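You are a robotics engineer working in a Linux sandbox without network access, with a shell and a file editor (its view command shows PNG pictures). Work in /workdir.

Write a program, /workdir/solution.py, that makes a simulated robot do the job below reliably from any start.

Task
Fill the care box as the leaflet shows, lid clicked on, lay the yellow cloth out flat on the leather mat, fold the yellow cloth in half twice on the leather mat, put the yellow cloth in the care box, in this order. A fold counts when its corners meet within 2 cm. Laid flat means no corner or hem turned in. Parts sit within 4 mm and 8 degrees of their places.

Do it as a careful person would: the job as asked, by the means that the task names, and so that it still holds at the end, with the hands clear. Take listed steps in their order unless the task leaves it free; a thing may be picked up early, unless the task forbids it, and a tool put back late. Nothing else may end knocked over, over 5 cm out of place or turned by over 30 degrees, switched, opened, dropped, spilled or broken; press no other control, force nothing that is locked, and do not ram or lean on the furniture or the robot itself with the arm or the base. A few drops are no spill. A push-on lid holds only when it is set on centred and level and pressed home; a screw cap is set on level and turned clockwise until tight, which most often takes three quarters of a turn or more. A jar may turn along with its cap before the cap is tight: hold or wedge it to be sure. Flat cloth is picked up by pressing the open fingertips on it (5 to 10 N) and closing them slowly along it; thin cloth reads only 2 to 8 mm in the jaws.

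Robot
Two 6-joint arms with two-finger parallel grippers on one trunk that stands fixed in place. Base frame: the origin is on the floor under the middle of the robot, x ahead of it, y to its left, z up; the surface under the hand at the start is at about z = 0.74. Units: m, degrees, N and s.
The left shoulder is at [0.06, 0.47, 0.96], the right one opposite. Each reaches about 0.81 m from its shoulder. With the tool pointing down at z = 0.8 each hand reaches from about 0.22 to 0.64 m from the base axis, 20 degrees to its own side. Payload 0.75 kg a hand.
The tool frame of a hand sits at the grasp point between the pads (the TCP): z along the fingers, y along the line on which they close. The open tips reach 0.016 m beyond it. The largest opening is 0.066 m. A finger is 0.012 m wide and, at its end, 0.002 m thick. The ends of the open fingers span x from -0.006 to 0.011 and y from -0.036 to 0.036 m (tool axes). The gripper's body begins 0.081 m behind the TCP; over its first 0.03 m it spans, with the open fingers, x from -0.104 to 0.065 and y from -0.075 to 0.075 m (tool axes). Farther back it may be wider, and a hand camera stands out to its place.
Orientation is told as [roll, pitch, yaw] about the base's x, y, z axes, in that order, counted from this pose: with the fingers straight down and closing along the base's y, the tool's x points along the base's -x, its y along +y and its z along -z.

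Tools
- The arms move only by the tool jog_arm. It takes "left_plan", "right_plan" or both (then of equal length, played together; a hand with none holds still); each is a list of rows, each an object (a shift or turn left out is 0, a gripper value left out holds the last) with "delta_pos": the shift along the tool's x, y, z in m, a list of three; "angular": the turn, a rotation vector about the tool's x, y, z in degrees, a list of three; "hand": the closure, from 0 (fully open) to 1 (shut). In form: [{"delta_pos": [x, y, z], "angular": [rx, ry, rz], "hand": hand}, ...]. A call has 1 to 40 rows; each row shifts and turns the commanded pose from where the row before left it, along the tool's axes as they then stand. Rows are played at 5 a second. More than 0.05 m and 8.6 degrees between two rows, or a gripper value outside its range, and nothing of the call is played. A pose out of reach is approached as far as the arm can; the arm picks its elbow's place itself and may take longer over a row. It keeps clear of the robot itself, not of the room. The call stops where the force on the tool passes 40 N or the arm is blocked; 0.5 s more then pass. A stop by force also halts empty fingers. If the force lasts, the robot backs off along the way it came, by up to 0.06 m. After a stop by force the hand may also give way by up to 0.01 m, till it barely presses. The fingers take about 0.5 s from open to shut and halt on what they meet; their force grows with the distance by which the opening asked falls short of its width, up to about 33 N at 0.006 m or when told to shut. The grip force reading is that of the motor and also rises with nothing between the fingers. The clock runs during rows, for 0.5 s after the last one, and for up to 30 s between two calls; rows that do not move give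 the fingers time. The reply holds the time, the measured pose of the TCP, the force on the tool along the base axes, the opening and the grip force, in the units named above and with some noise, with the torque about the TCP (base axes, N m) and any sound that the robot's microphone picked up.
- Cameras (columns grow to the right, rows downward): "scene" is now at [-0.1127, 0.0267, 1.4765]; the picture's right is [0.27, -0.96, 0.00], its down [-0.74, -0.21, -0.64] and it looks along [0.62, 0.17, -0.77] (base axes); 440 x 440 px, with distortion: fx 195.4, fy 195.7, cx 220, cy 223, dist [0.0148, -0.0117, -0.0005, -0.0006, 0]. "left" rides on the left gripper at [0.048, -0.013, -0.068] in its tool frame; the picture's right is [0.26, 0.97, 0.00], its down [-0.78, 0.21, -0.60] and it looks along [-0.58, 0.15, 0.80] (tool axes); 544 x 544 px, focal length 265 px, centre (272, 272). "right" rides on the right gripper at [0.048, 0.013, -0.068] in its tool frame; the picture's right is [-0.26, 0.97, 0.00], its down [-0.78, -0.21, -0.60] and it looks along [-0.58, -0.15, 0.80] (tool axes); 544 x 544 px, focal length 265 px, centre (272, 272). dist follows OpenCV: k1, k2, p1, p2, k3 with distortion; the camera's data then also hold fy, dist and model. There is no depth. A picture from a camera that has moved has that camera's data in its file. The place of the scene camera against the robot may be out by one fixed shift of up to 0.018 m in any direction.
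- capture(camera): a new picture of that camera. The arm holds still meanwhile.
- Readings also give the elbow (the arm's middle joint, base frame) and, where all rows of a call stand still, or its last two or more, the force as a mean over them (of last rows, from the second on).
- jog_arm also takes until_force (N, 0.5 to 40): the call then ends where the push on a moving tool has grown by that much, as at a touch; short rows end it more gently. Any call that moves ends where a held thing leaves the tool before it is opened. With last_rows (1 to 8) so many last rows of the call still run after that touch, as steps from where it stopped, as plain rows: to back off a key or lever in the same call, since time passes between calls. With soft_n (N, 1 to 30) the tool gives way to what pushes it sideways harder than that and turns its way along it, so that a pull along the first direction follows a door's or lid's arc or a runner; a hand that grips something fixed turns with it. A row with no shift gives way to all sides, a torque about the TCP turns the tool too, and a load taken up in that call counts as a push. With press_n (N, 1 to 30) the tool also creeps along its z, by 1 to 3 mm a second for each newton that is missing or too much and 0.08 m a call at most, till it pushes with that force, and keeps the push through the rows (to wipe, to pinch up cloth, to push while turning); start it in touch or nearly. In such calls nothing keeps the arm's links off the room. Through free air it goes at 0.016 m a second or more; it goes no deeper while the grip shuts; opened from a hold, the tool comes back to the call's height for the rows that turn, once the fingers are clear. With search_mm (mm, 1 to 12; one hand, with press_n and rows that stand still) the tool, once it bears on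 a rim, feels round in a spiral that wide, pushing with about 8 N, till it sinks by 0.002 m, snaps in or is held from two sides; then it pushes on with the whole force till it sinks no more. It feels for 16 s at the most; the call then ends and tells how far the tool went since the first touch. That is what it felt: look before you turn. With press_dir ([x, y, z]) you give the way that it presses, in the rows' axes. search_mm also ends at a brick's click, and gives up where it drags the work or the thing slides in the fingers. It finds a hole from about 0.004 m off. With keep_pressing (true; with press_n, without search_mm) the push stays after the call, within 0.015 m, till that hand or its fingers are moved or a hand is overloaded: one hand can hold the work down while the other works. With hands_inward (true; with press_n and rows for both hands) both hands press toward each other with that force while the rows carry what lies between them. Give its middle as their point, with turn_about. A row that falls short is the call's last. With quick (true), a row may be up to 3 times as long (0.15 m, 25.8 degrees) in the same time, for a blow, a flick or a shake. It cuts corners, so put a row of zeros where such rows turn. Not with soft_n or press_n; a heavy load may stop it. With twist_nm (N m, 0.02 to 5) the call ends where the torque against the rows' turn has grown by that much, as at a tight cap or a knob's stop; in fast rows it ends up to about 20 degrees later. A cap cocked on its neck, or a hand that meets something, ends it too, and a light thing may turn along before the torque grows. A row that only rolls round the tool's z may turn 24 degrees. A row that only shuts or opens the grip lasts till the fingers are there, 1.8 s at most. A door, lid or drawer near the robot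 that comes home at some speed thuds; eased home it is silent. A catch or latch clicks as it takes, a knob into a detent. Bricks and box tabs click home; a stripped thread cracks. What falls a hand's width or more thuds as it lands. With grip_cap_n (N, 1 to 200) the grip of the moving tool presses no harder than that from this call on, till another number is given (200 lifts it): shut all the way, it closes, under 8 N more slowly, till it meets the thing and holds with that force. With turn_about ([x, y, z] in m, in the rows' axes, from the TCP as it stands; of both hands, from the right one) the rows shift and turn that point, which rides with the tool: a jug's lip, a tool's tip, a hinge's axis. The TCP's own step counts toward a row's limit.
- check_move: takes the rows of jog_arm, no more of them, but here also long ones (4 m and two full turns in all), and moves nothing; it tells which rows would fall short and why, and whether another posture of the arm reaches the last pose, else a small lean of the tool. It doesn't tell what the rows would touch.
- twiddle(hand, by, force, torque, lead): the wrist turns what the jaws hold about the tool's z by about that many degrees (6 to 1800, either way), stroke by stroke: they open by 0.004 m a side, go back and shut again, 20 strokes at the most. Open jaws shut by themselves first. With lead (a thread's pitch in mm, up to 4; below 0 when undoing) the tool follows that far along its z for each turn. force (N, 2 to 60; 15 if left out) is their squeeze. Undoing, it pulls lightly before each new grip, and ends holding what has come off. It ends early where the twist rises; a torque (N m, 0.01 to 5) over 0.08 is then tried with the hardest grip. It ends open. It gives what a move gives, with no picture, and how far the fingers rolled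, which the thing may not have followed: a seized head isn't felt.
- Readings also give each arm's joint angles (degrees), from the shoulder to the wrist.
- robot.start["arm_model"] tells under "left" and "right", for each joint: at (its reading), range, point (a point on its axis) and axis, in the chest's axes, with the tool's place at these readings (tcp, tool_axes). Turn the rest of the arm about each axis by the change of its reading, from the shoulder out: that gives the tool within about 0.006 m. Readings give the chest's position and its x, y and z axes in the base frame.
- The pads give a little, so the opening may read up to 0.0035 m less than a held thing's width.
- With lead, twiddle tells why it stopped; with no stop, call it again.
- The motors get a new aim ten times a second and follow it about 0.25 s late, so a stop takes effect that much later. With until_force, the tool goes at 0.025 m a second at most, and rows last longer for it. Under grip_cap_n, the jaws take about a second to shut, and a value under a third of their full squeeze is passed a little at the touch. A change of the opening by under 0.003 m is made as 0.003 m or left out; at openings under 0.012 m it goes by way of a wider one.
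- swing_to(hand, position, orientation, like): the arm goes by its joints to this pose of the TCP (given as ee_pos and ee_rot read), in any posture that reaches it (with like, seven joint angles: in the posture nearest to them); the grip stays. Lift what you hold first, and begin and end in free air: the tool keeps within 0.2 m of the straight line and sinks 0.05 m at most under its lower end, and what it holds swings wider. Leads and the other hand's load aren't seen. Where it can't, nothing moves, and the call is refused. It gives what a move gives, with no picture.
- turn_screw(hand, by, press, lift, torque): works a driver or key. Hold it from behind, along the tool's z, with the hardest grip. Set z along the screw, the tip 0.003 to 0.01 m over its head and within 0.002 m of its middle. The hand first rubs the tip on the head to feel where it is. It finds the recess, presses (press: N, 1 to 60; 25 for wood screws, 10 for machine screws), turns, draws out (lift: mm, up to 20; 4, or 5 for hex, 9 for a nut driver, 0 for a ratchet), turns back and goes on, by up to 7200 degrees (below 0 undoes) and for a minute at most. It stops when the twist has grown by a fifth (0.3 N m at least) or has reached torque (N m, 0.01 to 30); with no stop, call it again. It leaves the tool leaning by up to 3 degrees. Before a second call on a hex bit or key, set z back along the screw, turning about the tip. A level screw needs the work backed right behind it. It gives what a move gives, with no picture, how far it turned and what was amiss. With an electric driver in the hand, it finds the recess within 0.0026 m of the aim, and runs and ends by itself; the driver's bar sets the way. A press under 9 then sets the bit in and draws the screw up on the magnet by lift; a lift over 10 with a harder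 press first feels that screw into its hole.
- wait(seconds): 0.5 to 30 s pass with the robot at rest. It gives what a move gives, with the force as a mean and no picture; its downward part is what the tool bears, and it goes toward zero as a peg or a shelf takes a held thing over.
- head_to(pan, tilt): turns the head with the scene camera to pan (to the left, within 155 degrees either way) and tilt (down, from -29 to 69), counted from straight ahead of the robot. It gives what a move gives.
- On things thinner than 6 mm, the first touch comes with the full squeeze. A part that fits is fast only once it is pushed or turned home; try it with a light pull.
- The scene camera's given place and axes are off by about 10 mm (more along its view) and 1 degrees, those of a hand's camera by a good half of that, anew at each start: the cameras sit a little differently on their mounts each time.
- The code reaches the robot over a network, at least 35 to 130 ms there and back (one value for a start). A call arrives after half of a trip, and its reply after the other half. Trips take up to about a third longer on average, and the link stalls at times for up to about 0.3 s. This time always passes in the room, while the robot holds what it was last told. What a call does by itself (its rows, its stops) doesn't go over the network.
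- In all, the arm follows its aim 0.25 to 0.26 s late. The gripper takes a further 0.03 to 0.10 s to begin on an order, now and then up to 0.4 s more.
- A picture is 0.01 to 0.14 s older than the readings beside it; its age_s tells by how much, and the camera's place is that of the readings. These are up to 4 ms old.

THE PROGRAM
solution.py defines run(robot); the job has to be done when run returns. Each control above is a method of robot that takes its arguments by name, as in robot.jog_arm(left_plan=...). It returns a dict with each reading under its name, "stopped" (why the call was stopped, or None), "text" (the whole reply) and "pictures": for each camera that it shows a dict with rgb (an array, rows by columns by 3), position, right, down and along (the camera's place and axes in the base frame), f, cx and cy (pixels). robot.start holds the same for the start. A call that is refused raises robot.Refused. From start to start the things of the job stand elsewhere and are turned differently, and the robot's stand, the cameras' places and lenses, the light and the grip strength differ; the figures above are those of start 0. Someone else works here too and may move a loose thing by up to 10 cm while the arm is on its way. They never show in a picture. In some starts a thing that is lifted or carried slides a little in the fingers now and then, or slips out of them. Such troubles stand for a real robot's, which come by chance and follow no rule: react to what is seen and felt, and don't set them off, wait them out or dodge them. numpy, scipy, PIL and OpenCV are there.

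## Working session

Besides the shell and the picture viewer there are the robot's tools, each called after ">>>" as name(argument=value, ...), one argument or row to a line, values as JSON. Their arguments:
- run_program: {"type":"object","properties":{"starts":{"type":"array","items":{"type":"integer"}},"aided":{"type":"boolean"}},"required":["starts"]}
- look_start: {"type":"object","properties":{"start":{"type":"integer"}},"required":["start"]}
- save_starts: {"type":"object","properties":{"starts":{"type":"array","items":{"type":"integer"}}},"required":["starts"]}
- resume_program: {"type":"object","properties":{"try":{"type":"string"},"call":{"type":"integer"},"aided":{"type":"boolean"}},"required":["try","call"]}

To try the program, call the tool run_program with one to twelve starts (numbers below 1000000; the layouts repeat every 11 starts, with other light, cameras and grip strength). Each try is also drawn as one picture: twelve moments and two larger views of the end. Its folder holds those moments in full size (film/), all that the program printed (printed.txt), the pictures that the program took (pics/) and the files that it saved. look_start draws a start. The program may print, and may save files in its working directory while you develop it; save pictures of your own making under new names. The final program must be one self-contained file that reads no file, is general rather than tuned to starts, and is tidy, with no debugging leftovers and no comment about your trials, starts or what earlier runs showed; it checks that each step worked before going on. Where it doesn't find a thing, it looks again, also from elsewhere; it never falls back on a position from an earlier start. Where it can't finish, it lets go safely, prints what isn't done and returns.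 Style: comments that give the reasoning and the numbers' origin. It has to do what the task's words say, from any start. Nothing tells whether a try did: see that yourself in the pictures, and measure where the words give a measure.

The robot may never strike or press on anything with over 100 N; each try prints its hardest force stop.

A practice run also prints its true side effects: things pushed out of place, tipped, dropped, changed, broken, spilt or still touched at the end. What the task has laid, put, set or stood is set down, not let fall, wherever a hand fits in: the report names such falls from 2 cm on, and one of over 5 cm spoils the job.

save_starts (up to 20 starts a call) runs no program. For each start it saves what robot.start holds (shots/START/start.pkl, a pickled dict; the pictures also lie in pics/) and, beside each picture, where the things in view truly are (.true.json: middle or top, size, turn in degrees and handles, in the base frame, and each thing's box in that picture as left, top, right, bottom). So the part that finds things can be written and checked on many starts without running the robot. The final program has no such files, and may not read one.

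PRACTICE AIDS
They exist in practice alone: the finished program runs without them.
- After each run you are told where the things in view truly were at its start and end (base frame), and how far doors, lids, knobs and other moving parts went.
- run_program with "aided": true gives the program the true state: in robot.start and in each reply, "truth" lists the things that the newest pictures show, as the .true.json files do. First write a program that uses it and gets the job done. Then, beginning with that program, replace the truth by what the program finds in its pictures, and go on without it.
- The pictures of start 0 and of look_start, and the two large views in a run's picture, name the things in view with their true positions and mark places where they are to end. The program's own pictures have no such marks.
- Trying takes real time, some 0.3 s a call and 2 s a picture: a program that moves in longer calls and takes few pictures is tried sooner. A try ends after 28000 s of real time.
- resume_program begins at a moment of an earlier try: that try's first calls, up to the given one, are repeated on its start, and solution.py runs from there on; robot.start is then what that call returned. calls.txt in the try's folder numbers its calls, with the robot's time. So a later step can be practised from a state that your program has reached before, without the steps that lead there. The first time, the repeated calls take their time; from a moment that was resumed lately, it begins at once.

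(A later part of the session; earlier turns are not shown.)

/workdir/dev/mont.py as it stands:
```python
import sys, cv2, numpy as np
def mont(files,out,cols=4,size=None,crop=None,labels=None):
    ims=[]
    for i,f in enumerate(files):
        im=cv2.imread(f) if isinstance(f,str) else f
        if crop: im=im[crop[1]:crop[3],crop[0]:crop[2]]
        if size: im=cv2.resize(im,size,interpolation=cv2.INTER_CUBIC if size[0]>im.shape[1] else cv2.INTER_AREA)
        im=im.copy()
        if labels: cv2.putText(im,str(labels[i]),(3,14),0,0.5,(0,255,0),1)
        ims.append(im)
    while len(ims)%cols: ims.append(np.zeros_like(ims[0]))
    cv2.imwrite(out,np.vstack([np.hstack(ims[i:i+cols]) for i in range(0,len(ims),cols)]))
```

```bash
cd /workdir; ls; ls src dev runs; wc -l src/* dev/*.py
```

```text
dev
pics
runs
shots
solution.py
src
start0
dev:
__pycache__
base.py
boxgeo.py
ex.py
fing.py
fit1.py
fit2.py
fit3.py
ik2.py
kin.py
m.png
m2.png
m3.png
mont.py
ortho.py
pv.py
sag.py

runs:
002_start1
003_start0
004_start1
004_start12
004_start4
005_start12
006_start12
007_start12
008_start12
009_start12
010_start0
010_start10
010_start13
010_start5
010_start7
010_start8

src:
a_geometry.py
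b_motion.py
c_vision.py
d_things.py
   82 src/a_geometry.py
  211 src/b_motion.py
  229 src/c_vision.py
   87 src/d_things.py
   63 dev/base.py
   13 dev/boxgeo.py
   44 dev/ex.py
   46 dev/fing.py
   73 dev/fit1.py
   46 dev/fit2.py
   19 dev/fit3.py
   14 dev/ik2.py
  120 dev/kin.py
   12 dev/mont.py
   14 dev/ortho.py
   18 dev/pv.py
   19 dev/sag.py
 1110 total
```

```bash
cd /workdir; cat src/a_geometry.py src/b_motion.py
```

```text
import cv2
import numpy as np
from scipy import ndimage
from scipy.optimize import least_squares
from scipy.spatial.transform import Rotation

# ----------------------------------------------------------------------------
# Geometry helpers.  Lengths are metres, angles degrees unless a name says rad.
# ----------------------------------------------------------------------------
UP = np.array([0.0, 0.0, 1.0])
FINGERS_DOWN = np.diag([-1.0, 1.0, -1.0])      # tool axes at roll, pitch, yaw = 0
HANDS = ("left", "right")
TIP = 0.016                                    # fingertips beyond the TCP
MAX_OPEN = 0.066


class Trouble(Exception):
    """A step cannot be finished."""


def rot(vec_rad):
    """Rotation matrix of a rotation vector."""
    x, y, z = vec_rad
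    angle = np.sqrt(x * x + y * y + z * z)
    if angle < 1e-12:
        return np.eye(3)
    k = np.array([[0, -z, y], [z, 0, -x], [-y, x, 0]]) / angle
    return np.eye(3) + np.sin(angle) * k + (1 - np.cos(angle)) * k @ k


def rot_vec(matrix):
    return Rotation.from_matrix(matrix).as_rotvec()


def about_z(deg):
    c, s = np.cos(np.radians(deg)), np.sin(np.radians(deg))
    return np.array([[c, -s, 0], [s, c, 0], [0, 0, 1.0]])


def about_y(deg):
    c, s = np.cos(np.radians(deg)), np.sin(np.radians(deg))
    return np.array([[c, 0, s], [0, 1.0, 0], [-s, 0, c]])


def heading(deg):
    """Level unit vector."""
    return about_z(deg)[:, 0]


def bearing(vec):
    return np.degrees(np.arctan2(vec[1], vec[0]))


def wrap(deg, period=360.0):
    return (deg + period / 2) % period - period / 2


def norm(vec):
    return float(np.linalg.norm(vec))


def unit(vec):
    return np.asarray(vec, float) / max(norm(vec), 1e-12)


def at_height(point, z):
    return np.array([point[0], point[1], z])


def attitude(yaw, tilt=0.0, toward=0.0):
    """Tool axes: turned by yaw, then leant so that the fingers point `toward`."""
    return about_z(toward) @ about_y(-tilt) @ about_z(yaw - toward) @ FINGERS_DOWN


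def attitude_parts(axes):
    """The inverse of attitude()."""
    tilt = np.degrees(np.arccos(np.clip(-axes[2, 2], -1, 1)))
    toward = bearing(axes[:, 2])
    upright = about_z(toward) @ about_y(tilt) @ about_z(-toward) @ axes
    return bearing(-upright[:, 0]), tilt, toward


# ----------------------------------------------------------------------------
# Arms
# ----------------------------------------------------------------------------
class Arm:
    """Closed-form model of one arm, and its true pose against the read one.

    The link sizes are those of robot.start["arm_model"].  The true joint angles
    differ from the read ones by an offset each; `offsets` is fitted to pictures.
    """

    UPPER, UPPER_SKEW = np.hypot(0.06, 0.3), np.degrees(np.arctan2(0.06, 0.3))
    FORE, HAND = 0.3, 0.2
    REACH = 0.588        # shoulder to wrist; straight is 0.606, where the arm is limp

    def __init__(self, side, start):
        self.side = side
        self.sign = -1.0 if side == "left" else 1.0      # the arms mirror each other
        self.shoulder = np.add(start["arm_model"][side]["point"][1], start["chest position"]).round(3)
        self.offsets = np.zeros(6)

    def forward(self, q):
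        base = about_z(self.sign * q[0])
        fore = base @ about_y(q[1] + q[2])
        axes = fore @ about_z(self.sign * q[3]) @ about_y(q[4]) @ about_z(self.sign * q[5])
        elbow = self.shoulder + self.UPPER * (base @ about_y(q[1] + self.UPPER_SKEW))[:, 2]
        return elbow + self.FORE * fore[:, 2] + self.HAND * axes[:, 2], axes

    def stretch(self, pos, axes):
        """Distance from the shoulder to the wrist."""
        return norm(pos - self.HAND * axes[:, 2] - self.shoulder)

    def inverse(self, pos, axes):
        """Joint angles with the elbow up and the wrist bent down."""
        wrist = pos - self.HAND * axes[:, 2] - self.shoulder
        a, b = self.UPPER, self.FORE
        bend = np.arccos(np.clip((wrist @ wrist - a * a - b * b) / (2 * a * b), -1, 1))
        upper = np.degrees(np.arctan2(np.hypot(wrist[0], wrist[1]), wrist[2])
                           - np.arctan2(b * np.sin(bend), a + b * np.cos(bend)))
        bend = np.degrees(bend)
        m = (about_z(bearing(wrist)) @ about_y(upper + bend)).T @ axes
        return np.array([self.sign * bearing(wrist), upper - self.UPPER_SKEW, bend + self.UPPER_SKEW,
                         self.sign * bearing(m[:, 2]), np.degrees(np.arccos(np.clip(m[2, 2], -1, 1))),
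                         self.sign * bearing([-m[2, 0], m[2, 1]])])

    def shifted(self, pos, axes, by):
        """The pose after each joint has turned `by` further."""
        q = self.inverse(pos, axes)
        (p0, a0), (p1, a1) = self.forward(q), self.forward(q + by)
        return pos + p1 - p0, a1 @ a0.T @ axes

    def true_pose(self, pos, axes):
        return self.shifted(pos, axes, self.offsets)

    def read_pose(self, pos, axes):
        return self.shifted(pos, axes, -self.offsets)

    def outward(self, pos):
        """Bearing of a place from the shoulder."""
        return bearing(np.asarray(pos)[:2] - self.shoulder[:2])

    def reaches(self, pos, axes):
        """Within reach, with some degrees to spare at each wrist joint."""
        q = self.inverse(pos, axes)
        return (0.2 < self.stretch(pos, axes) <= self.REACH and 15 < q[4] < 120
                and abs(q[3]) < 70 and abs(q[5]) < 168)

    def leaning(self, tip, yaw, level=False, least=0.0, most=70.0):
        """The most upright tool axes that bring the fingertips to `tip`.

        With `level` the hand leans about its closing line only, so that both
        fingertips are equally high.
        """
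        toward = self.outward(tip)
        if level:
            toward = yaw if abs(wrap(yaw - toward)) <= 90 else yaw + 180
        for tilt in np.arange(least, most + 0.1, 1.0):
            axes = attitude(yaw, tilt, toward)
            if self.stretch(tip - TIP * axes[:, 2], axes) <= self.REACH:
                break
        return axes


class Body:
    """Moves the hands between true poses.

    jog_arm takes steps from the commanded pose, so that pose is tracked here.
    `trim` is what has been added to the command to beat sag and friction.
    """

    def __init__(self, robot):
        self.robot = robot
        self.state = robot.start
        self.arms = {h: Arm(h, robot.start) for h in HANDS}
        self.command, self.aim, self.trim = {}, {}, {}
        for hand in HANDS:
            self.resync(hand)

    def reading(self, hand):
        turn = Rotation.from_euler("xyz", self.state[hand + "_ee_rot"], degrees=True)
        return np.array(self.state[hand + "_ee_pos"]), turn.as_matrix() @ FINGERS_DOWN

    def pose(self, hand):
        return self.arms[hand].true_pose(*self.reading(hand))

    def fingertips(self, hand):
        pos, axes = self.pose(hand)
        return pos + TIP * axes[:, 2]

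    def width(self, hand):
        return self.state[hand + "_width"]

    def resync(self, hand):
        """After a stop or a press the command stands about where the tool does."""
        self.command[hand] = self.reading(hand)
        self.aim[hand] = self.pose(hand)
        self.trim[hand] = np.zeros(6)

    def line(self, hand, start, goal, step, turn=7.0, count=None):
        """Poses along a straight line; the roll goes the way the wrist can turn."""
        arm, ends = self.arms[hand], []
        for pos, axes in (start, goal):
            yaw, tilt, toward = attitude_parts(axes)
            out = arm.outward(pos - arm.HAND * axes[:, 2])
            ends.append(np.r_[pos, out + wrap(yaw - out), tilt * heading(toward)[:2]])
        gap = ends[1] - ends[0]
        count = count or int(np.ceil(max(norm(gap[:3]) / step, norm(gap[3:]) / turn, 1)))
        points = [ends[0] + gap * k / count for k in range(1, count + 1)]
        return [(v[:3], attitude(v[3], norm(v[4:]), bearing(v[4:]))) for v in points]

    def rows(self, hand, poses):
        """jog_arm rows for true poses; advances the tracked command."""
        arm, trim, rows = self.arms[hand], self.trim[hand], []
        for pos, axes in poses:
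            self.aim[hand] = (pos, axes)
            pos, axes = arm.read_pose(pos, axes)
            pos, axes = pos + trim[:3], rot(trim[3:]) @ axes
            beyond = arm.stretch(pos, axes) - 0.600      # a command out of reach would be lost
            if beyond > 0:
                pos = pos - beyond * unit(pos - arm.HAND * axes[:, 2] - arm.shoulder)
            last_pos, last_axes = self.command[hand]
            shift, turn = last_axes.T @ (pos - last_pos), rot_vec(last_axes.T @ axes)
            shift *= min(1.0, 0.049 / max(norm(shift), 1e-9))         # a row's limits
            turn *= min(1.0, np.radians(8.4) / max(norm(turn), 1e-9))
            self.command[hand] = (last_pos + last_axes @ shift, last_axes @ rot(turn))
            rows.append({"delta_pos": shift.tolist(), "angular": np.degrees(turn).tolist()})
        return rows

    def play(self, plans, **options):
        """Plays rows for one or both hands.  Returns why it was stopped, if it was."""
        count = max(len(rows) for rows in plans.values())
        for first in range(0, count, 40):
            size = min(40, count - first)
            call = {h + "_plan": (rows[first:first + size] + [{}] * size)[:size] for h, rows in plans.items()}
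            self.state = self.robot.jog_arm(**call, **options)
            if self.state["stopped"]:
                break
        for hand in plans:
            lost = norm(self.command[hand][0] - self.reading(hand)[0]) > 0.04
            if self.state["stopped"] or "press_n" in options or lost:
                self.resync(hand)
        return self.state["stopped"]

    def move(self, hand, *way, step=0.04, opening=None, **options):
        """Moves one hand through (position, axes) way points."""
        poses = []
        for pos, axes in way:
            start = poses[-1] if poses else self.aim[hand]
            poses += self.line(hand, start, (np.asarray(pos, float), axes), step)
        rows = self.rows(hand, poses)
        if opening is not None:
            rows[0]["hand"] = 1 - opening / MAX_OPEN
        return self.play({hand: rows}, **options)

    def shift(self, hand, by, **options):
        pos, axes = self.aim[hand]
        return self.move(hand, (pos + by, axes), **options)

    def move_both(self, *way, step=0.03, **options):
        """Moves both hands in step through {hand: (position, axes)} way points."""
        poses, last = {h: [] for h in HANDS}, dict(self.aim)
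        for goal in way:
            goal = {h: (np.asarray(goal[h][0], float), goal[h][1]) for h in HANDS}
            count = max(len(self.line(h, last[h], goal[h], step)) for h in HANDS)
            for hand in HANDS:
                poses[hand] += self.line(hand, last[hand], goal[hand], step, count=count)
            last = goal
        return self.play({h: self.rows(h, poses[h]) for h in HANDS}, **options)

    def settle(self, *hands, within=0.0015, tries=4):
        """Trims the command until the hands are read at their aims."""
        for _ in range(tries):
            plans = {}
            for hand in hands:
                (pos, axes), (now, now_axes) = self.aim[hand], self.pose(hand)
                miss = np.r_[pos - now, rot_vec(axes @ now_axes.T)]
                if norm(miss[:3]) > within or norm(miss[3:]) > 7 * within:
                    self.trim[hand] = np.clip(self.trim[hand] + 0.9 * miss, -np.repeat([0.02, 0.06], 3),
                                              np.repeat([0.02, 0.06], 3))
                    plans[hand] = self.rows(hand, [self.aim[hand]])
            if not plans:
                return
            self.play(plans)

    def set_opening(self, hands, opening, rows=1, **options):
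        plans = {}
        for hand in hands:
            widths = np.linspace(self.width(hand), opening, rows + 1)[1:]
            plans[hand] = [{"hand": float(np.clip(1 - w / MAX_OPEN, 0, 1))} for w in widths]
        return self.play(plans, **options)
```

```bash
cd /workdir; cat src/c_vision.py src/d_things.py; cat dev/ex.py dev/pv.py
```

```text
# ----------------------------------------------------------------------------
# Pictures
# ----------------------------------------------------------------------------
def soft(x):
    """A smooth step from 0 to 1 around x = 0."""
    return 0.5 + 0.5 * np.tanh(0.5 * x)


def sample(image, pixels):
    """Image values at an (n, m, 2) or (n, 2) array of pixel positions; 0 outside."""
    grid = np.clip(pixels, -9, 9999).astype(np.float32)
    if grid.ndim == 2:
        return cv2.remap(image, grid[None], None, cv2.INTER_LINEAR)[0]
    return cv2.remap(image, grid, None, cv2.INTER_LINEAR)


def picture_pose(picture):
    u, _, vt = np.linalg.svd(np.stack([picture["right"], picture["down"], picture["along"]], 1))
    return np.array(picture["position"], float), u @ vt


class Camera:
    """What is learnt about one camera: its mounting error and its colour cast."""

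    def __init__(self, picture, arm=None, tool=None):
        self.arm = arm
        self.error = np.zeros(6)            # turn (rad) and shift; in tool axes for a hand camera
        self.grey = None                    # the bare table's two colour ratios and brightness
        if arm:
            pos, axes = picture_pose(picture)
            self.mount = tool[1].T @ (pos - tool[0]), tool[1].T @ axes

    def in_tool(self):
        return self.mount[0] + self.error[3:], rot(self.error[:3]) @ self.mount[1]


class View:
    """One picture, with its geometry and with soft masks of what its pixels show."""

    def __init__(self, picture, camera):
        self.camera, self.picture = camera, picture
        self.rgb = picture["rgb"].astype(np.float32)
        self.told = picture_pose(picture)
        if camera.arm:                      # the tool's read pose at the moment of the picture
            axes = self.told[1] @ camera.mount[1].T
            self.told = self.told[0] - axes @ camera.mount[0], axes
        smooth = cv2.GaussianBlur(self.rgb, (0, 0), 0.8)
        logs = np.log(smooth + 4)
        # Colour is judged by log(R/G) and log(G/B), which shade hardly changes.
        self.raw = logs[..., 0] - logs[..., 1], logs[..., 1] - logs[..., 2], smooth.mean(2)
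        self.locate()
        self.masks = {}

    def locate(self):
        """Places the camera by the calibration as it now stands."""
        camera = self.camera
        if camera.arm:
            self.tool = camera.arm.true_pose(*self.told)
            pos, axes = camera.in_tool()
            self.pos, self.axes = self.tool[0] + self.tool[1] @ pos, self.tool[1] @ axes
        else:
            self.pos, self.axes = self.told[0] + camera.error[3:], rot(camera.error[:3]) @ self.told[1]

    def pixels(self, local):
        """Pixel positions of points given in the camera's axes."""
        p = self.picture
        depth = np.maximum(local[..., 2], 1e-3)
        x, y = local[..., 0] / depth, local[..., 1] / depth
        if p.get("dist") is not None:
            k1, k2, p1, p2, k3 = p["dist"]
            r2 = np.minimum(x * x + y * y, 3.0)
            gain = 1 + r2 * (k1 + r2 * (k2 + r2 * k3))
            x, y = (x * gain + 2 * p1 * x * y + p2 * (r2 + 2 * x * x),
                    y * gain + 2 * p2 * x * y + p1 * (r2 + 2 * y * y))
        # The given centre counts from the picture's corner, arrays from a pixel's middle.
        return np.stack([p["f"] * x + p["cx"] - 0.5, p.get("fy", p["f"]) * y + p["cy"] - 0.5], -1)

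    def project(self, points):
        return self.pixels((points - self.pos) @ self.axes)

    def inside(self, pixels, margin=3):
        height, width = self.rgb.shape[:2]
        return ((pixels >= margin) & (pixels < np.array([width, height]) - margin)).all(-1)

    def flatten(self, image, area, z):
        """The image as seen from straight above, for things at height z."""
        return sample(image, self.project(area.points(z)))

    def mask(self, name):
        """0 to 1 for each pixel.  The colours are measured against the bare table:

                      log(R/G)  log(G/B)
            mat         0.33      0.18
            box         0.18      0.35
            cloth       0.22      0.9 and more (0.5 where it shines)
            brush       0.6       0.4
        """
        if name not in self.masks:
            red, yellow = self.raw[0] - self.camera.grey[0], self.raw[1] - self.camera.grey[1]
            light = self.raw[2] / self.camera.grey[2]
            rust = red - 0.5 * yellow
            lit = soft((light - 0.27) / 0.025)
            self.masks[name] = np.float32({
                "dark": lambda: 1 - soft((light - 0.33) / 0.025),
                "light": lambda: np.log(light + 0.05),
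                "grey": lambda: soft((0.09 - abs(red)) / 0.02) * soft((0.13 - abs(yellow)) / 0.03)
                * soft((light - 0.42) / 0.03),
                "mat": lambda: lit * soft((rust - 0.12) / 0.025) * soft((red - 0.15) / 0.03),
                "wood": lambda: lit * soft((yellow - 0.19) / 0.03) * soft((0.75 - yellow) / 0.05)
                * soft((0.12 - rust) / 0.025),
                "cloth": lambda: soft((light - 0.15) / 0.02) * soft((yellow - 0.62) / 0.05)
                * soft((-0.02 - rust) / 0.03),
                "brush": lambda: lit * soft((red - 0.46) / 0.03) * soft((rust - 0.2) / 0.03),
            }[name]())
        return self.masks[name]

    def across(self, points, tangents, outward):
        """Pixel positions of edge points, the edge's normals there, and which are in view."""
        at = self.project(points)
        along = self.project(points + 0.0005 * tangents) - at
        normals = along[:, ::-1] * [1, -1] / (np.linalg.norm(along, axis=1)[:, None] + 1e-9)
        normals *= np.sign(((self.project(points + 0.0005 * outward) - at) * normals).sum(1))[:, None]
        return at, normals, self.inside(at) & ((points - self.pos) @ self.axes[:, 2] > 0.02)

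    def edge_search(self, at, normals, reach, inner, outer, image=None, sign=0):
        """Looks along each normal for the sharpest step from mask `inner` to mask `outer`.

        The step is one of colour, or with `sign` a rise (1) or fall (-1) of `image`.
        Returns where it is, and its strength (0 for none).
        """
        steps = np.arange(-reach - 4, reach + 4.01, 0.5)
        line = at[:, None] + steps[None, :, None] * normals[:, None]
        k = np.arange(8, len(steps) - 8)
        a, b = sample(inner, line), sample(outer, line)
        fits = (a[:, k - 4] + a[:, k - 7]) * (b[:, k + 4] + b[:, k + 7]) / 4
        values = sample(self.rgb if image is None else image, line)
        rise = values[:, k + 1] - values[:, k - 1]
        rise = sign * rise if sign else np.linalg.norm(rise, axis=2)
        score = np.where(fits > 0.4, fits * rise, 0)
        best, rows = score.argmax(1), np.arange(len(at))
        strength = np.where((best > 0) & (best < len(k) - 1), np.maximum(score[rows, best], 0), 0)
        best = np.clip(best, 1, len(k) - 2)
        before, peak, after = (rise[rows, best + d] for d in (-1, 0, 1))
        between = np.clip(0.5 * (before - after) / np.minimum(before - 2 * peak + after, -1e-6), -1, 1)
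        return at + (steps[k][best] + 0.5 * between)[:, None] * normals, strength


class Area:
    """A rectangle of the table as a pixel grid: rows run along x, columns along y."""

    def __init__(self, low, high, cell):
        self.low, self.cell = np.array(low[:2], float), cell
        self.shape = tuple(int(round((high[i] - low[i]) / cell)) + 1 for i in (0, 1))

    @classmethod
    def around(cls, point, radius, cell):
        return cls(np.subtract(point[:2], radius), np.add(point[:2], radius), cell)

    def points(self, z):
        rows, cols = np.indices(self.shape)
        return np.stack([self.low[0] + rows * self.cell, self.low[1] + cols * self.cell, 0.0 * rows + z], -1)

    def place(self, row, col):
        return self.low + self.cell * np.stack([row, col], -1)

    def look_up(self, image, points):
        return sample(image, ((np.asarray(points)[..., :2] - self.low) / self.cell)[..., ::-1])

    def best_match(self, image, template, radius, yaws):
        """Score, place and yaw at which template(x, y) agrees best with the image."""
        half = int(np.ceil(radius / self.cell))
        x, y = (np.indices((2 * half + 1,) * 2) - half) * self.cell
        best = (-np.inf, None, None)
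        for yaw in yaws:
            c, s = heading(yaw)[:2]
            kernel = template(c * x + s * y, c * y - s * x).astype(np.float32)
            score = cv2.filter2D(image, -1, kernel, borderType=cv2.BORDER_CONSTANT)
            row, col = np.unravel_index(score.argmax(), score.shape)
            if score[row, col] > best[0]:
                best = (float(score[row, col]), self.place(row, col), yaw)
        return best


def block_template(length, width, margin):
    """Scores 1 for a filled rectangle with an empty margin."""
    def template(x, y):
        beyond = np.maximum(abs(x) - length / 2, abs(y) - width / 2)
        filled, rim = beyond <= 0, (beyond > 0.2 * margin) & (beyond <= margin)
        return filled / filled.sum() - 0.7 * rim / rim.sum()
    return template


def rectangle(centre, size, z, spacing):
    """Points on a rectangle's sides, with their outward normals."""
    points, normals = [], []
    for normal in np.array([[1, 0], [-1, 0], [0, 1], [0, -1]]):
        side = abs(normal[::-1])
        half = side @ size / 2 - 0.004
        for s in np.linspace(-half, half, int(2 * half / spacing) + 2):
            points.append([*(np.add(centre, normal * size / 2) + s * side), z])
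            normals.append([*normal, 0])
    return np.array(points), np.array(normals, float)


def circle(centre, radius, z, count):
    angles = np.linspace(0, 2 * np.pi, count, endpoint=False)
    normals = np.stack([np.cos(angles), np.sin(angles), 0 * angles], 1)
    return at_height(centre, z) + radius * normals, normals


def solve(values, prior, spread, terms, scale, rounds=4):
    """Robust Gauss-Newton fit.  Each term is (indices of the values it uses, residual function)."""
    values = np.array(values, float)
    for _ in range(rounds):
        matrix, pull = np.diag(1 / spread ** 2), (prior - values) / spread ** 2
        for used, residual in terms:
            now, slopes = residual(values), []
            for i in used:
                nudged = values.copy()
                nudged[i] += 1e-4 * spread[i]
                slopes.append((residual(nudged) - now) / (1e-4 * spread[i]))
            slopes = np.array(slopes)
            weighted = slopes / (1 + (now / scale) ** 2)
            matrix[np.ix_(used, used)] += weighted @ slopes.T
            pull[used] -= weighted @ now
        values += np.linalg.solve(matrix, pull)
    return values


# ----------------------------------------------------------------------------
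# The things of the job.  Sizes were measured in close pictures.
# ----------------------------------------------------------------------------
TABLE_Z = 0.74                                 # as told; refined by the survey
MAT_SIZE, MAT_THICK = np.array([0.386, 0.36]), 0.002
BOX_SIZE, BOX_HEIGHT, BOX_FLOOR = np.array([0.216, 0.29]), 0.022, 0.004
POCKET, POCKET_RADIUS = np.array([-0.0657, 0.105]), 0.0268       # in the box's own axes
SLOT, SLOT_SIZE = np.array([0.0435, 0.105]), np.array([0.1076, 0.0256])
TRAY, TRAY_SIZE = np.array([0.0, -0.037]), np.array([0.204, 0.204])

MAT_EDGES = rectangle((0, 0), MAT_SIZE, 0.0, 0.012)
BOX_EDGES = rectangle((0, 0), BOX_SIZE, 0.0, 0.01)
RECESS_EDGES = [np.concatenate(part) for part in zip(
    circle(POCKET, POCKET_RADIUS, 0.0, 32), rectangle(SLOT, SLOT_SIZE, 0.0, 0.008),
    rectangle(TRAY, TRAY_SIZE, 0.0, 0.014))]


def frame(values):
    """Place and axes from x, y, z, yaw and, if given, a small lean about x and y."""
    lean = rot(np.radians([values[4], values[5], 0])) if len(values) > 4 else np.eye(3)
    return np.array(values[:3]), lean @ about_z(values[3])


def placed(values, points):
    pos, axes = frame(values)
    points = np.asarray(points, float)
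    if points.shape[-1] == 2:
        points = np.concatenate([points, 0 * points[..., :1]], -1)
    return pos + points @ axes.T


class Edges:
    """Edge points of a thing, in its own axes, and where a picture shows them."""

    def __init__(self, *parts):
        self.points, self.pixels, self.normals = (np.concatenate(p) for p in zip(*parts))

    def misses(self, view, values):
        return ((view.project(placed(values, self.points)) - self.pixels) * self.normals).sum(1)


def trace(view, values, edges, reach, inner, outer, keep=None, least=1e-6, **step):
    """Finds level edges of a thing near where `values` puts them."""
    points, outward = placed(values, edges[0]), edges[1] @ frame(values)[1].T
    at, normals, seen = view.across(points, np.cross(UP, outward), outward)
    pixels, strength = view.edge_search(at, normals, reach, inner, outer, **step)
    seen &= strength > least
    if keep:                                    # by the side of the edge that the camera is on
        seen &= keep * ((view.pos - points) * outward).sum(1) > 0.002
    return edges[0][seen], pixels[seen], normals[seen]


def mat_edges(view, mat, reach):
    return Edges(trace(view, mat, MAT_EDGES, reach, view.mask("mat"), view.mask("grey")))


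def box_edges(view, box, reach):
    """The box's far edges stand against the table; all others are bright top against shade."""
    wood, light = view.mask("wood"), view.mask("light")
    parts = [trace(view, box, BOX_EDGES, reach, wood, view.mask("grey") + view.mask("mat"), keep=-1)]
    if reach <= 8:
        shade = dict(image=light, least=0.03)
        parts += [trace(view, box, BOX_EDGES, min(reach, 4), wood, wood, keep=1, sign=-1, **shade),
                  trace(view, box, RECESS_EDGES, reach, 1 - view.mask("grey"), wood, sign=1, **shade)]
    return Edges(*parts)


def finger_outline(opening):
    """Three straight edges of each finger as its camera sees them, in tool axes.

    Returns points, tangents, and directions out of the finger.  Fitted to
    pictures of both hands with many camera mountings.
    """
    points, tangents, outward = [], [], []
    for side in (1, -1):
        near, far = np.array([0.0088, opening / 2, TIP]), np.array([-0.0008, opening / 2, TIP])
        for start, way, spots, out in (
                (near, far - near, np.linspace(0.2, 0.8, 6), [0, -1, 1]),
                (far, [-0.361, 0.1, -1], np.linspace(0.003, 0.028, 10), [-1, -1, 0]),
                (near + [0, 0.0028, 0], [0.21, 0.403, -1], np.linspace(0.003, 0.02, 10), [1, 1, 1])):
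            for s in spots:
                points.append((start + s * np.array(way)) * [1, side, 1])
                tangents.append(unit(way) * [1, side, 1])
                outward.append(unit(out) * [1, side, 1])
    return np.array(points), np.array(tangents), np.array(outward)


import sys,pickle,time
for f in('a_geometry','b_motion'): exec(open(f'/workdir/src/{f}.py').read())
np.set_printoptions(precision=3,suppress=True,linewidth=200)
CAL={0:{'left':[0.]*6,'right':[0.]*6},12:{'left':[-1.49,0.87,-0.92,2.48,2.37,-1.54],'right':[1.31,0.51,0.28,-2.04,-3.27,1.93]}}
class X(Body):
    def __init__(s,robot,cal=12):
        if 'arm_model' not in robot.start:
            st=dict(robot.start)
            if 'left_ee_pos' not in st: st=dict(robot.wait(seconds=0.5))
            st['arm_model']=pickle.load(open('/workdir/shots/0/start.pkl','rb'))['arm_model']; robot.start=st
        Body.__init__(s,robot); s.pics=[]; s.log=[]
        for h in HANDS: s.arms[h].offsets=np.array(CAL[cal][h]); s.resync(h)
    def play(s,plans,**o):
        r=Body.play(s,plans,**o)
        if r: print('STOP',r)
        return r
    def cap(s,cam,tag=''):
        r=s.robot.capture(camera=cam); pic=dict(r['pictures'][cam]); pic['cam']=cam; pic['tag']=tag
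        pic['state']={k:v for k,v in s.state.items() if k not in('pictures','truth','text')}
        pic['truth']=r.get('truth'); s.truth=r.get('truth'); s.pics.append(pic); return pic
    def T(s,name): return [o for o in s.truth if o['name']==name][0]
    def cloth(s,tag=''):
        s.cap('scene',tag); c=s.T('yellow cloth'); print(tag,'cloth',c.get('own_corners'),c.get('lies_open'),c.get('top_z'),{k:v for k,v in c.items() if k not in('own_corners','lies_open','top_z','name','corners','box','centre')} or '')
        return np.array(c['own_corners'])
    def st(s,h,tag=''):
        print(tag,h,'t',s.state['time'],'tip',s.fingertips(h),'F',s.state[h+'_wrist_force'],'w',s.state[h+'_width'],s.state[h+'_finger_force'],{k:v for k,v in s.state.items() if not k.startswith(('left','right','chest','head','t','pic','stopped'))} or '')
    def save(s): pickle.dump({'pics':s.pics,'start':s.robot.start},open('data.pkl','wb'))
    def P(s,h,tip,yaw,least=0,R=None,level=False):
        tip=np.array(tip,float); R=s.arms[h].leaning(tip,yaw,level,least) if R is None else R; return tip-TIP*R[:,2],R
    def pinch(s,h,p,yaw,w=0.036,zt=0.74,press=6,n=5,cap=False,R=None):
        pos,R=s.P(h,at_height(p,zt),yaw,R=R,level=True); print('tilt',attitude_parts(R)[1])
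        s.move(h,(pos+0.06*UP-0.02*R[:,2],R),(pos+0.012*UP,R),opening=w,step=0.03); s.settle(h,within=0.002,tries=2)
        s.move(h,(pos+0.002*UP,R),step=0.01)
        d=(R.T@-UP).tolist()
        s.play({h:[{}]*4},press_n=press,press_dir=d)
        if cap: s.cap(h,'pressed')
        s.set_opening([h],0,n,press_n=press,press_dir=d); s.st(h,'closed')
        if cap: s.cap(h,'closed')
def main(go,cal=12):
    def run(robot):
        b=X(robot,cal)
        try: go(b)
        finally: b.save()
    return run
import sys,pickle; sys.path.insert(0,'/workdir/dev')
from mont import *
import glob
def show(run,idx=None,cols=5,size=360,cam=None,out='/workdir/dev/m.png',crop=True):
    d=pickle.load(open(glob.glob(f'/workdir/runs/{run}*')[0]+'/data.pkl','rb')); P=list(enumerate(d['pics']))
    if idx is not None: P=[P[i] for i in idx if -len(P)<=i<len(P)]
    if cam: P=[(i,p) for i,p in P if p['cam'] in cam]
    ims=[]
    for i,p in P:
        im=p['rgb'][...,::-1]
        if p['cam']=='scene' and crop:
            from ortho import proj,camof
            u,v=proj(np.array([0.42,0.1,0.85]),*camof(p),p).astype(int); w=int(p['f']*0.55); im=im[max(v-w,0):v+w,max(u-w,0):u+w]
        ims.append(im)
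    mont(ims,out,cols=cols,size=(size,size),labels=[f"{i} {p['cam'][0]} {p['tag']}" for i,p in P])
if __name__=='__main__':
    a=sys.argv
    show(a[1],eval(a[2]) if len(a)>2 else None,int(a[3]) if len(a)>3 else 5,int(a[4]) if len(a)>4 else 320,a[5] if len(a)>5 else None)
```

```bash
cd /workdir; cat dev/mont.py dev/ortho.py dev/fing.py; cat solution.py; python3 dev/pv.py 010_start0 'range(0,32)' 8 230
```

```text
import sys, cv2, numpy as np
def mont(files,out,cols=4,size=None,crop=None,labels=None):
    ims=[]
    for i,f in enumerate(files):
        im=cv2.imread(f) if isinstance(f,str) else f
        if crop: im=im[crop[1]:crop[3],crop[0]:crop[2]]
        if size: im=cv2.resize(im,size,interpolation=cv2.INTER_CUBIC if size[0]>im.shape[1] else cv2.INTER_AREA)
        im=im.copy()
        if labels: cv2.putText(im,str(labels[i]),(3,14),0,0.5,(0,255,0),1)
        ims.append(im)
    while len(ims)%cols: ims.append(np.zeros_like(ims[0]))
    cv2.imwrite(out,np.vstack([np.hstack(ims[i:i+cols]) for i in range(0,len(ims),cols)]))
import numpy as np, cv2
def proj(P,Rc,c,pic):
    q=(P-c)@Rc; z=np.maximum(q[...,2],1e-3); x=q[...,0]/z; y=q[...,1]/z
    if 'dist' in pic and pic['dist'] is not None:
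        k1,k2,p1,p2,k3=pic['dist']; r2=np.minimum(x*x+y*y,3.0); g=1+k1*r2+k2*r2*r2+k3*r2**3
        x,y=x*g+2*p1*x*y+p2*(r2+2*x*x),y*g+p1*(r2+2*y*y)+2*p2*x*y
    return np.stack([pic['f']*x+pic['cx'],pic.get('fy',pic['f'])*y+pic['cy']],-1)
def camof(pic):
    R=np.stack([pic['right'],pic['down'],pic['along']],1); u,s,vt=np.linalg.svd(R); return u@vt,np.array(pic['position'])
def ortho(pic,z,x0,x1,y0,y1,res=0.001,cam=None):
    Rc,c=cam or camof(pic)
    X,Y=np.meshgrid(np.arange(x1,x0,-res),np.arange(y1,y0,-res),indexing='ij')
    uv=proj(np.stack([X,Y,0*X+z],-1),Rc,c,pic).astype(np.float32)
    return cv2.remap(pic['rgb'],uv[...,0],uv[...,1],cv2.INTER_CUBIC)
import sys; sys.path.insert(0,'/workdir/dev')
from fit1 import *
import itertools
def model(g,w=0.066):
    xa,xb,s1,s2,s3,s4,th=g; P=[];T=[];IN=[]
    for sy in(1,-1):
        a=np.array([xa,sy*w/2,0.016]); b=np.array([xb,sy*w/2,0.016]); o=np.array([xa,sy*(w/2+th),0.016])
        mid=np.array([(xa+xb)/2,sy*(w/2+0.001),0.004])
        for p0,d,ts in((a,b-a,np.linspace(0.2,0.8,6)),(b,np.array([-s1,sy*s4,-1]),np.linspace(0.003,0.028,10)),(o,np.array([s2,sy*s3,-1]),np.linspace(0.003,0.02,10))):
            for t in ts: P.append(p0+t*d); T.append(d/np.linalg.norm(d)); IN.append(mid)
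    return np.array(P),np.array(T),np.array(IN)
def cam(m,x): return rotv(x[:3])@m[0],m[1]+x[3:]
def nrm(M,c,p):
    uv=proj(M[0],*c,p); d=proj(M[0]+0.0005*M[1],*c,p)-uv; n=np.stack([d[:,1],-d[:,0]],1); n/=np.linalg.norm(n,axis=1)[:,None]
    n*=np.sign(((uv-proj(M[2],*c,p))*n).sum(1))[:,None]; return uv,n
data=[]
for i in range(20):
    d=pickle.load(open(f'shots/{i}/start.pkl','rb'))
    for h in('left','right'):
        p=d['pictures'][h]; Rt=R_of(d[h+'_ee_rot']); Rc,c=camof(p)
        v=cv2.GaussianBlur(p['rgb'].max(2).astype(np.float32),(0,0),0.7)
        data.append(dict(i=i,h=h,p=p,m=(Rt.T@Rc,Rt.T@(c-d[h+'_ee_pos'])),dark=sg((62-v)/4),x=np.zeros(6)))
g=np.array([0.006,-0.006,0.2,0.2,0.35,0.0,0.002])
for D in data:
    M=model(g); uv,n=nrm(M,D['m'],D['p']); db=cv2.GaussianBlur(D['dark'],(0,0),3); best=-1e9
    for o in itertools.product(np.arange(-0.016,0.017,0.002),np.arange(-0.016,0.017,0.002),np.arange(-0.016,0.017,0.004)):
        uv=proj(M[0],D['m'][0],D['m'][1]+o,D['p']); s=(samp(db,(uv-5*n)[None])-samp(db,(uv+5*n)[None])).sum()
        if s>best: best=s; D['x']=np.r_[0,0,0,o]
for L in(14,8,4,3):
    M=model(g)
    for D in data:
        uv,n=nrm(M,cam(D['m'],D['x']),D['p']); t,ok=search(D['p'],D['dark'],1-D['dark'],uv,n,L); D['meas']=(uv+t[:,None]*n,ok)
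    def f(x):
        M=model(x[:7]); o=[]
        for k,D in enumerate(data):
            y=x[7+6*k:13+6*k]; uv,n=nrm(M,cam(D['m'],y),D['p']); o+=[((uv-D['meas'][0])*n).sum(1)*D['meas'][1],y[:3]/0.008*0.3,y[3:]/0.005*0.3]
        return np.concatenate(o)
    from scipy.sparse import lil_matrix
    S=lil_matrix((58*len(data),7+6*len(data))); S[:,:7]=1
    for k in range(len(data)): S[58*k:58*k+58,7+6*k:13+6*k]=1
    r=least_squares(f,np.r_[g,np.concatenate([D['x'] for D in data])],loss='soft_l1',f_scale=1,jac_sparsity=S,x_scale='jac',max_nfev=60); g=r.x[:7]
    for k,D in enumerate(data): D['x']=r.x[7+6*k:13+6*k]
    print(L,g,np.median(np.abs(r.fun)))
X=np.array([D['x'] for D in data]); print('mean',X.mean(0),'sd',X.std(0))
for D in data:
    if D['i'] in(1,4,12): print(D['i'],D['h'],np.degrees(D['x'][:3]).round(2),(1000*D['x'][3:]).round(1),D['meas'][1].sum())
import sys; sys.path.insert(0,'/workdir/dev')
from ex import *
def go(b):
    rng=np.random.default_rng(2)
    b.move_both({'left':([0.33,0.47,1.08],attitude(0)),'right':([0.33,-0.42,1.08],attitude(0))})
    b.state=b.robot.head_to(pan=12,tilt=53); b.cap('scene')
    for h,n in(('left',30),('right',24)):
        arm=b.arms[h]; k=0
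        while k<n:
            p=np.array([rng.uniform(0.25,0.6),rng.uniform(-0.1,0.5) if h=='left' else rng.uniform(-0.2,0.15),rng.uniform(0.84,1.02)])
            R=attitude(rng.uniform(-180,180),rng.uniform(-25,40),arm.outward(p)+rng.uniform(-30,30))
            if not arm.reaches(p,R): continue
            al=R@[-0.577,-0.153*arm.sign,0.802]+R@[0.2,0,0.1]; al=unit(al)
            if al[2]>-0.6: continue
            hit=p+al*(p[2]+0.07-0.74)/-al[2]
            if norm(hit[:2]-[0.45,0.28 if h=='left' else 0.12])>0.12: continue
            k+=1; w=[0.066,0.066,0.066,0.04,0.02][k%5]
            b.move(h,(p,R),opening=w); b.play({h:[{}]*3}); b.cap(h)
        b.move(h,([0.33,0.45*-arm.sign,1.08],attitude(0)))
    b.cap('scene')
run=main(go,0)
```

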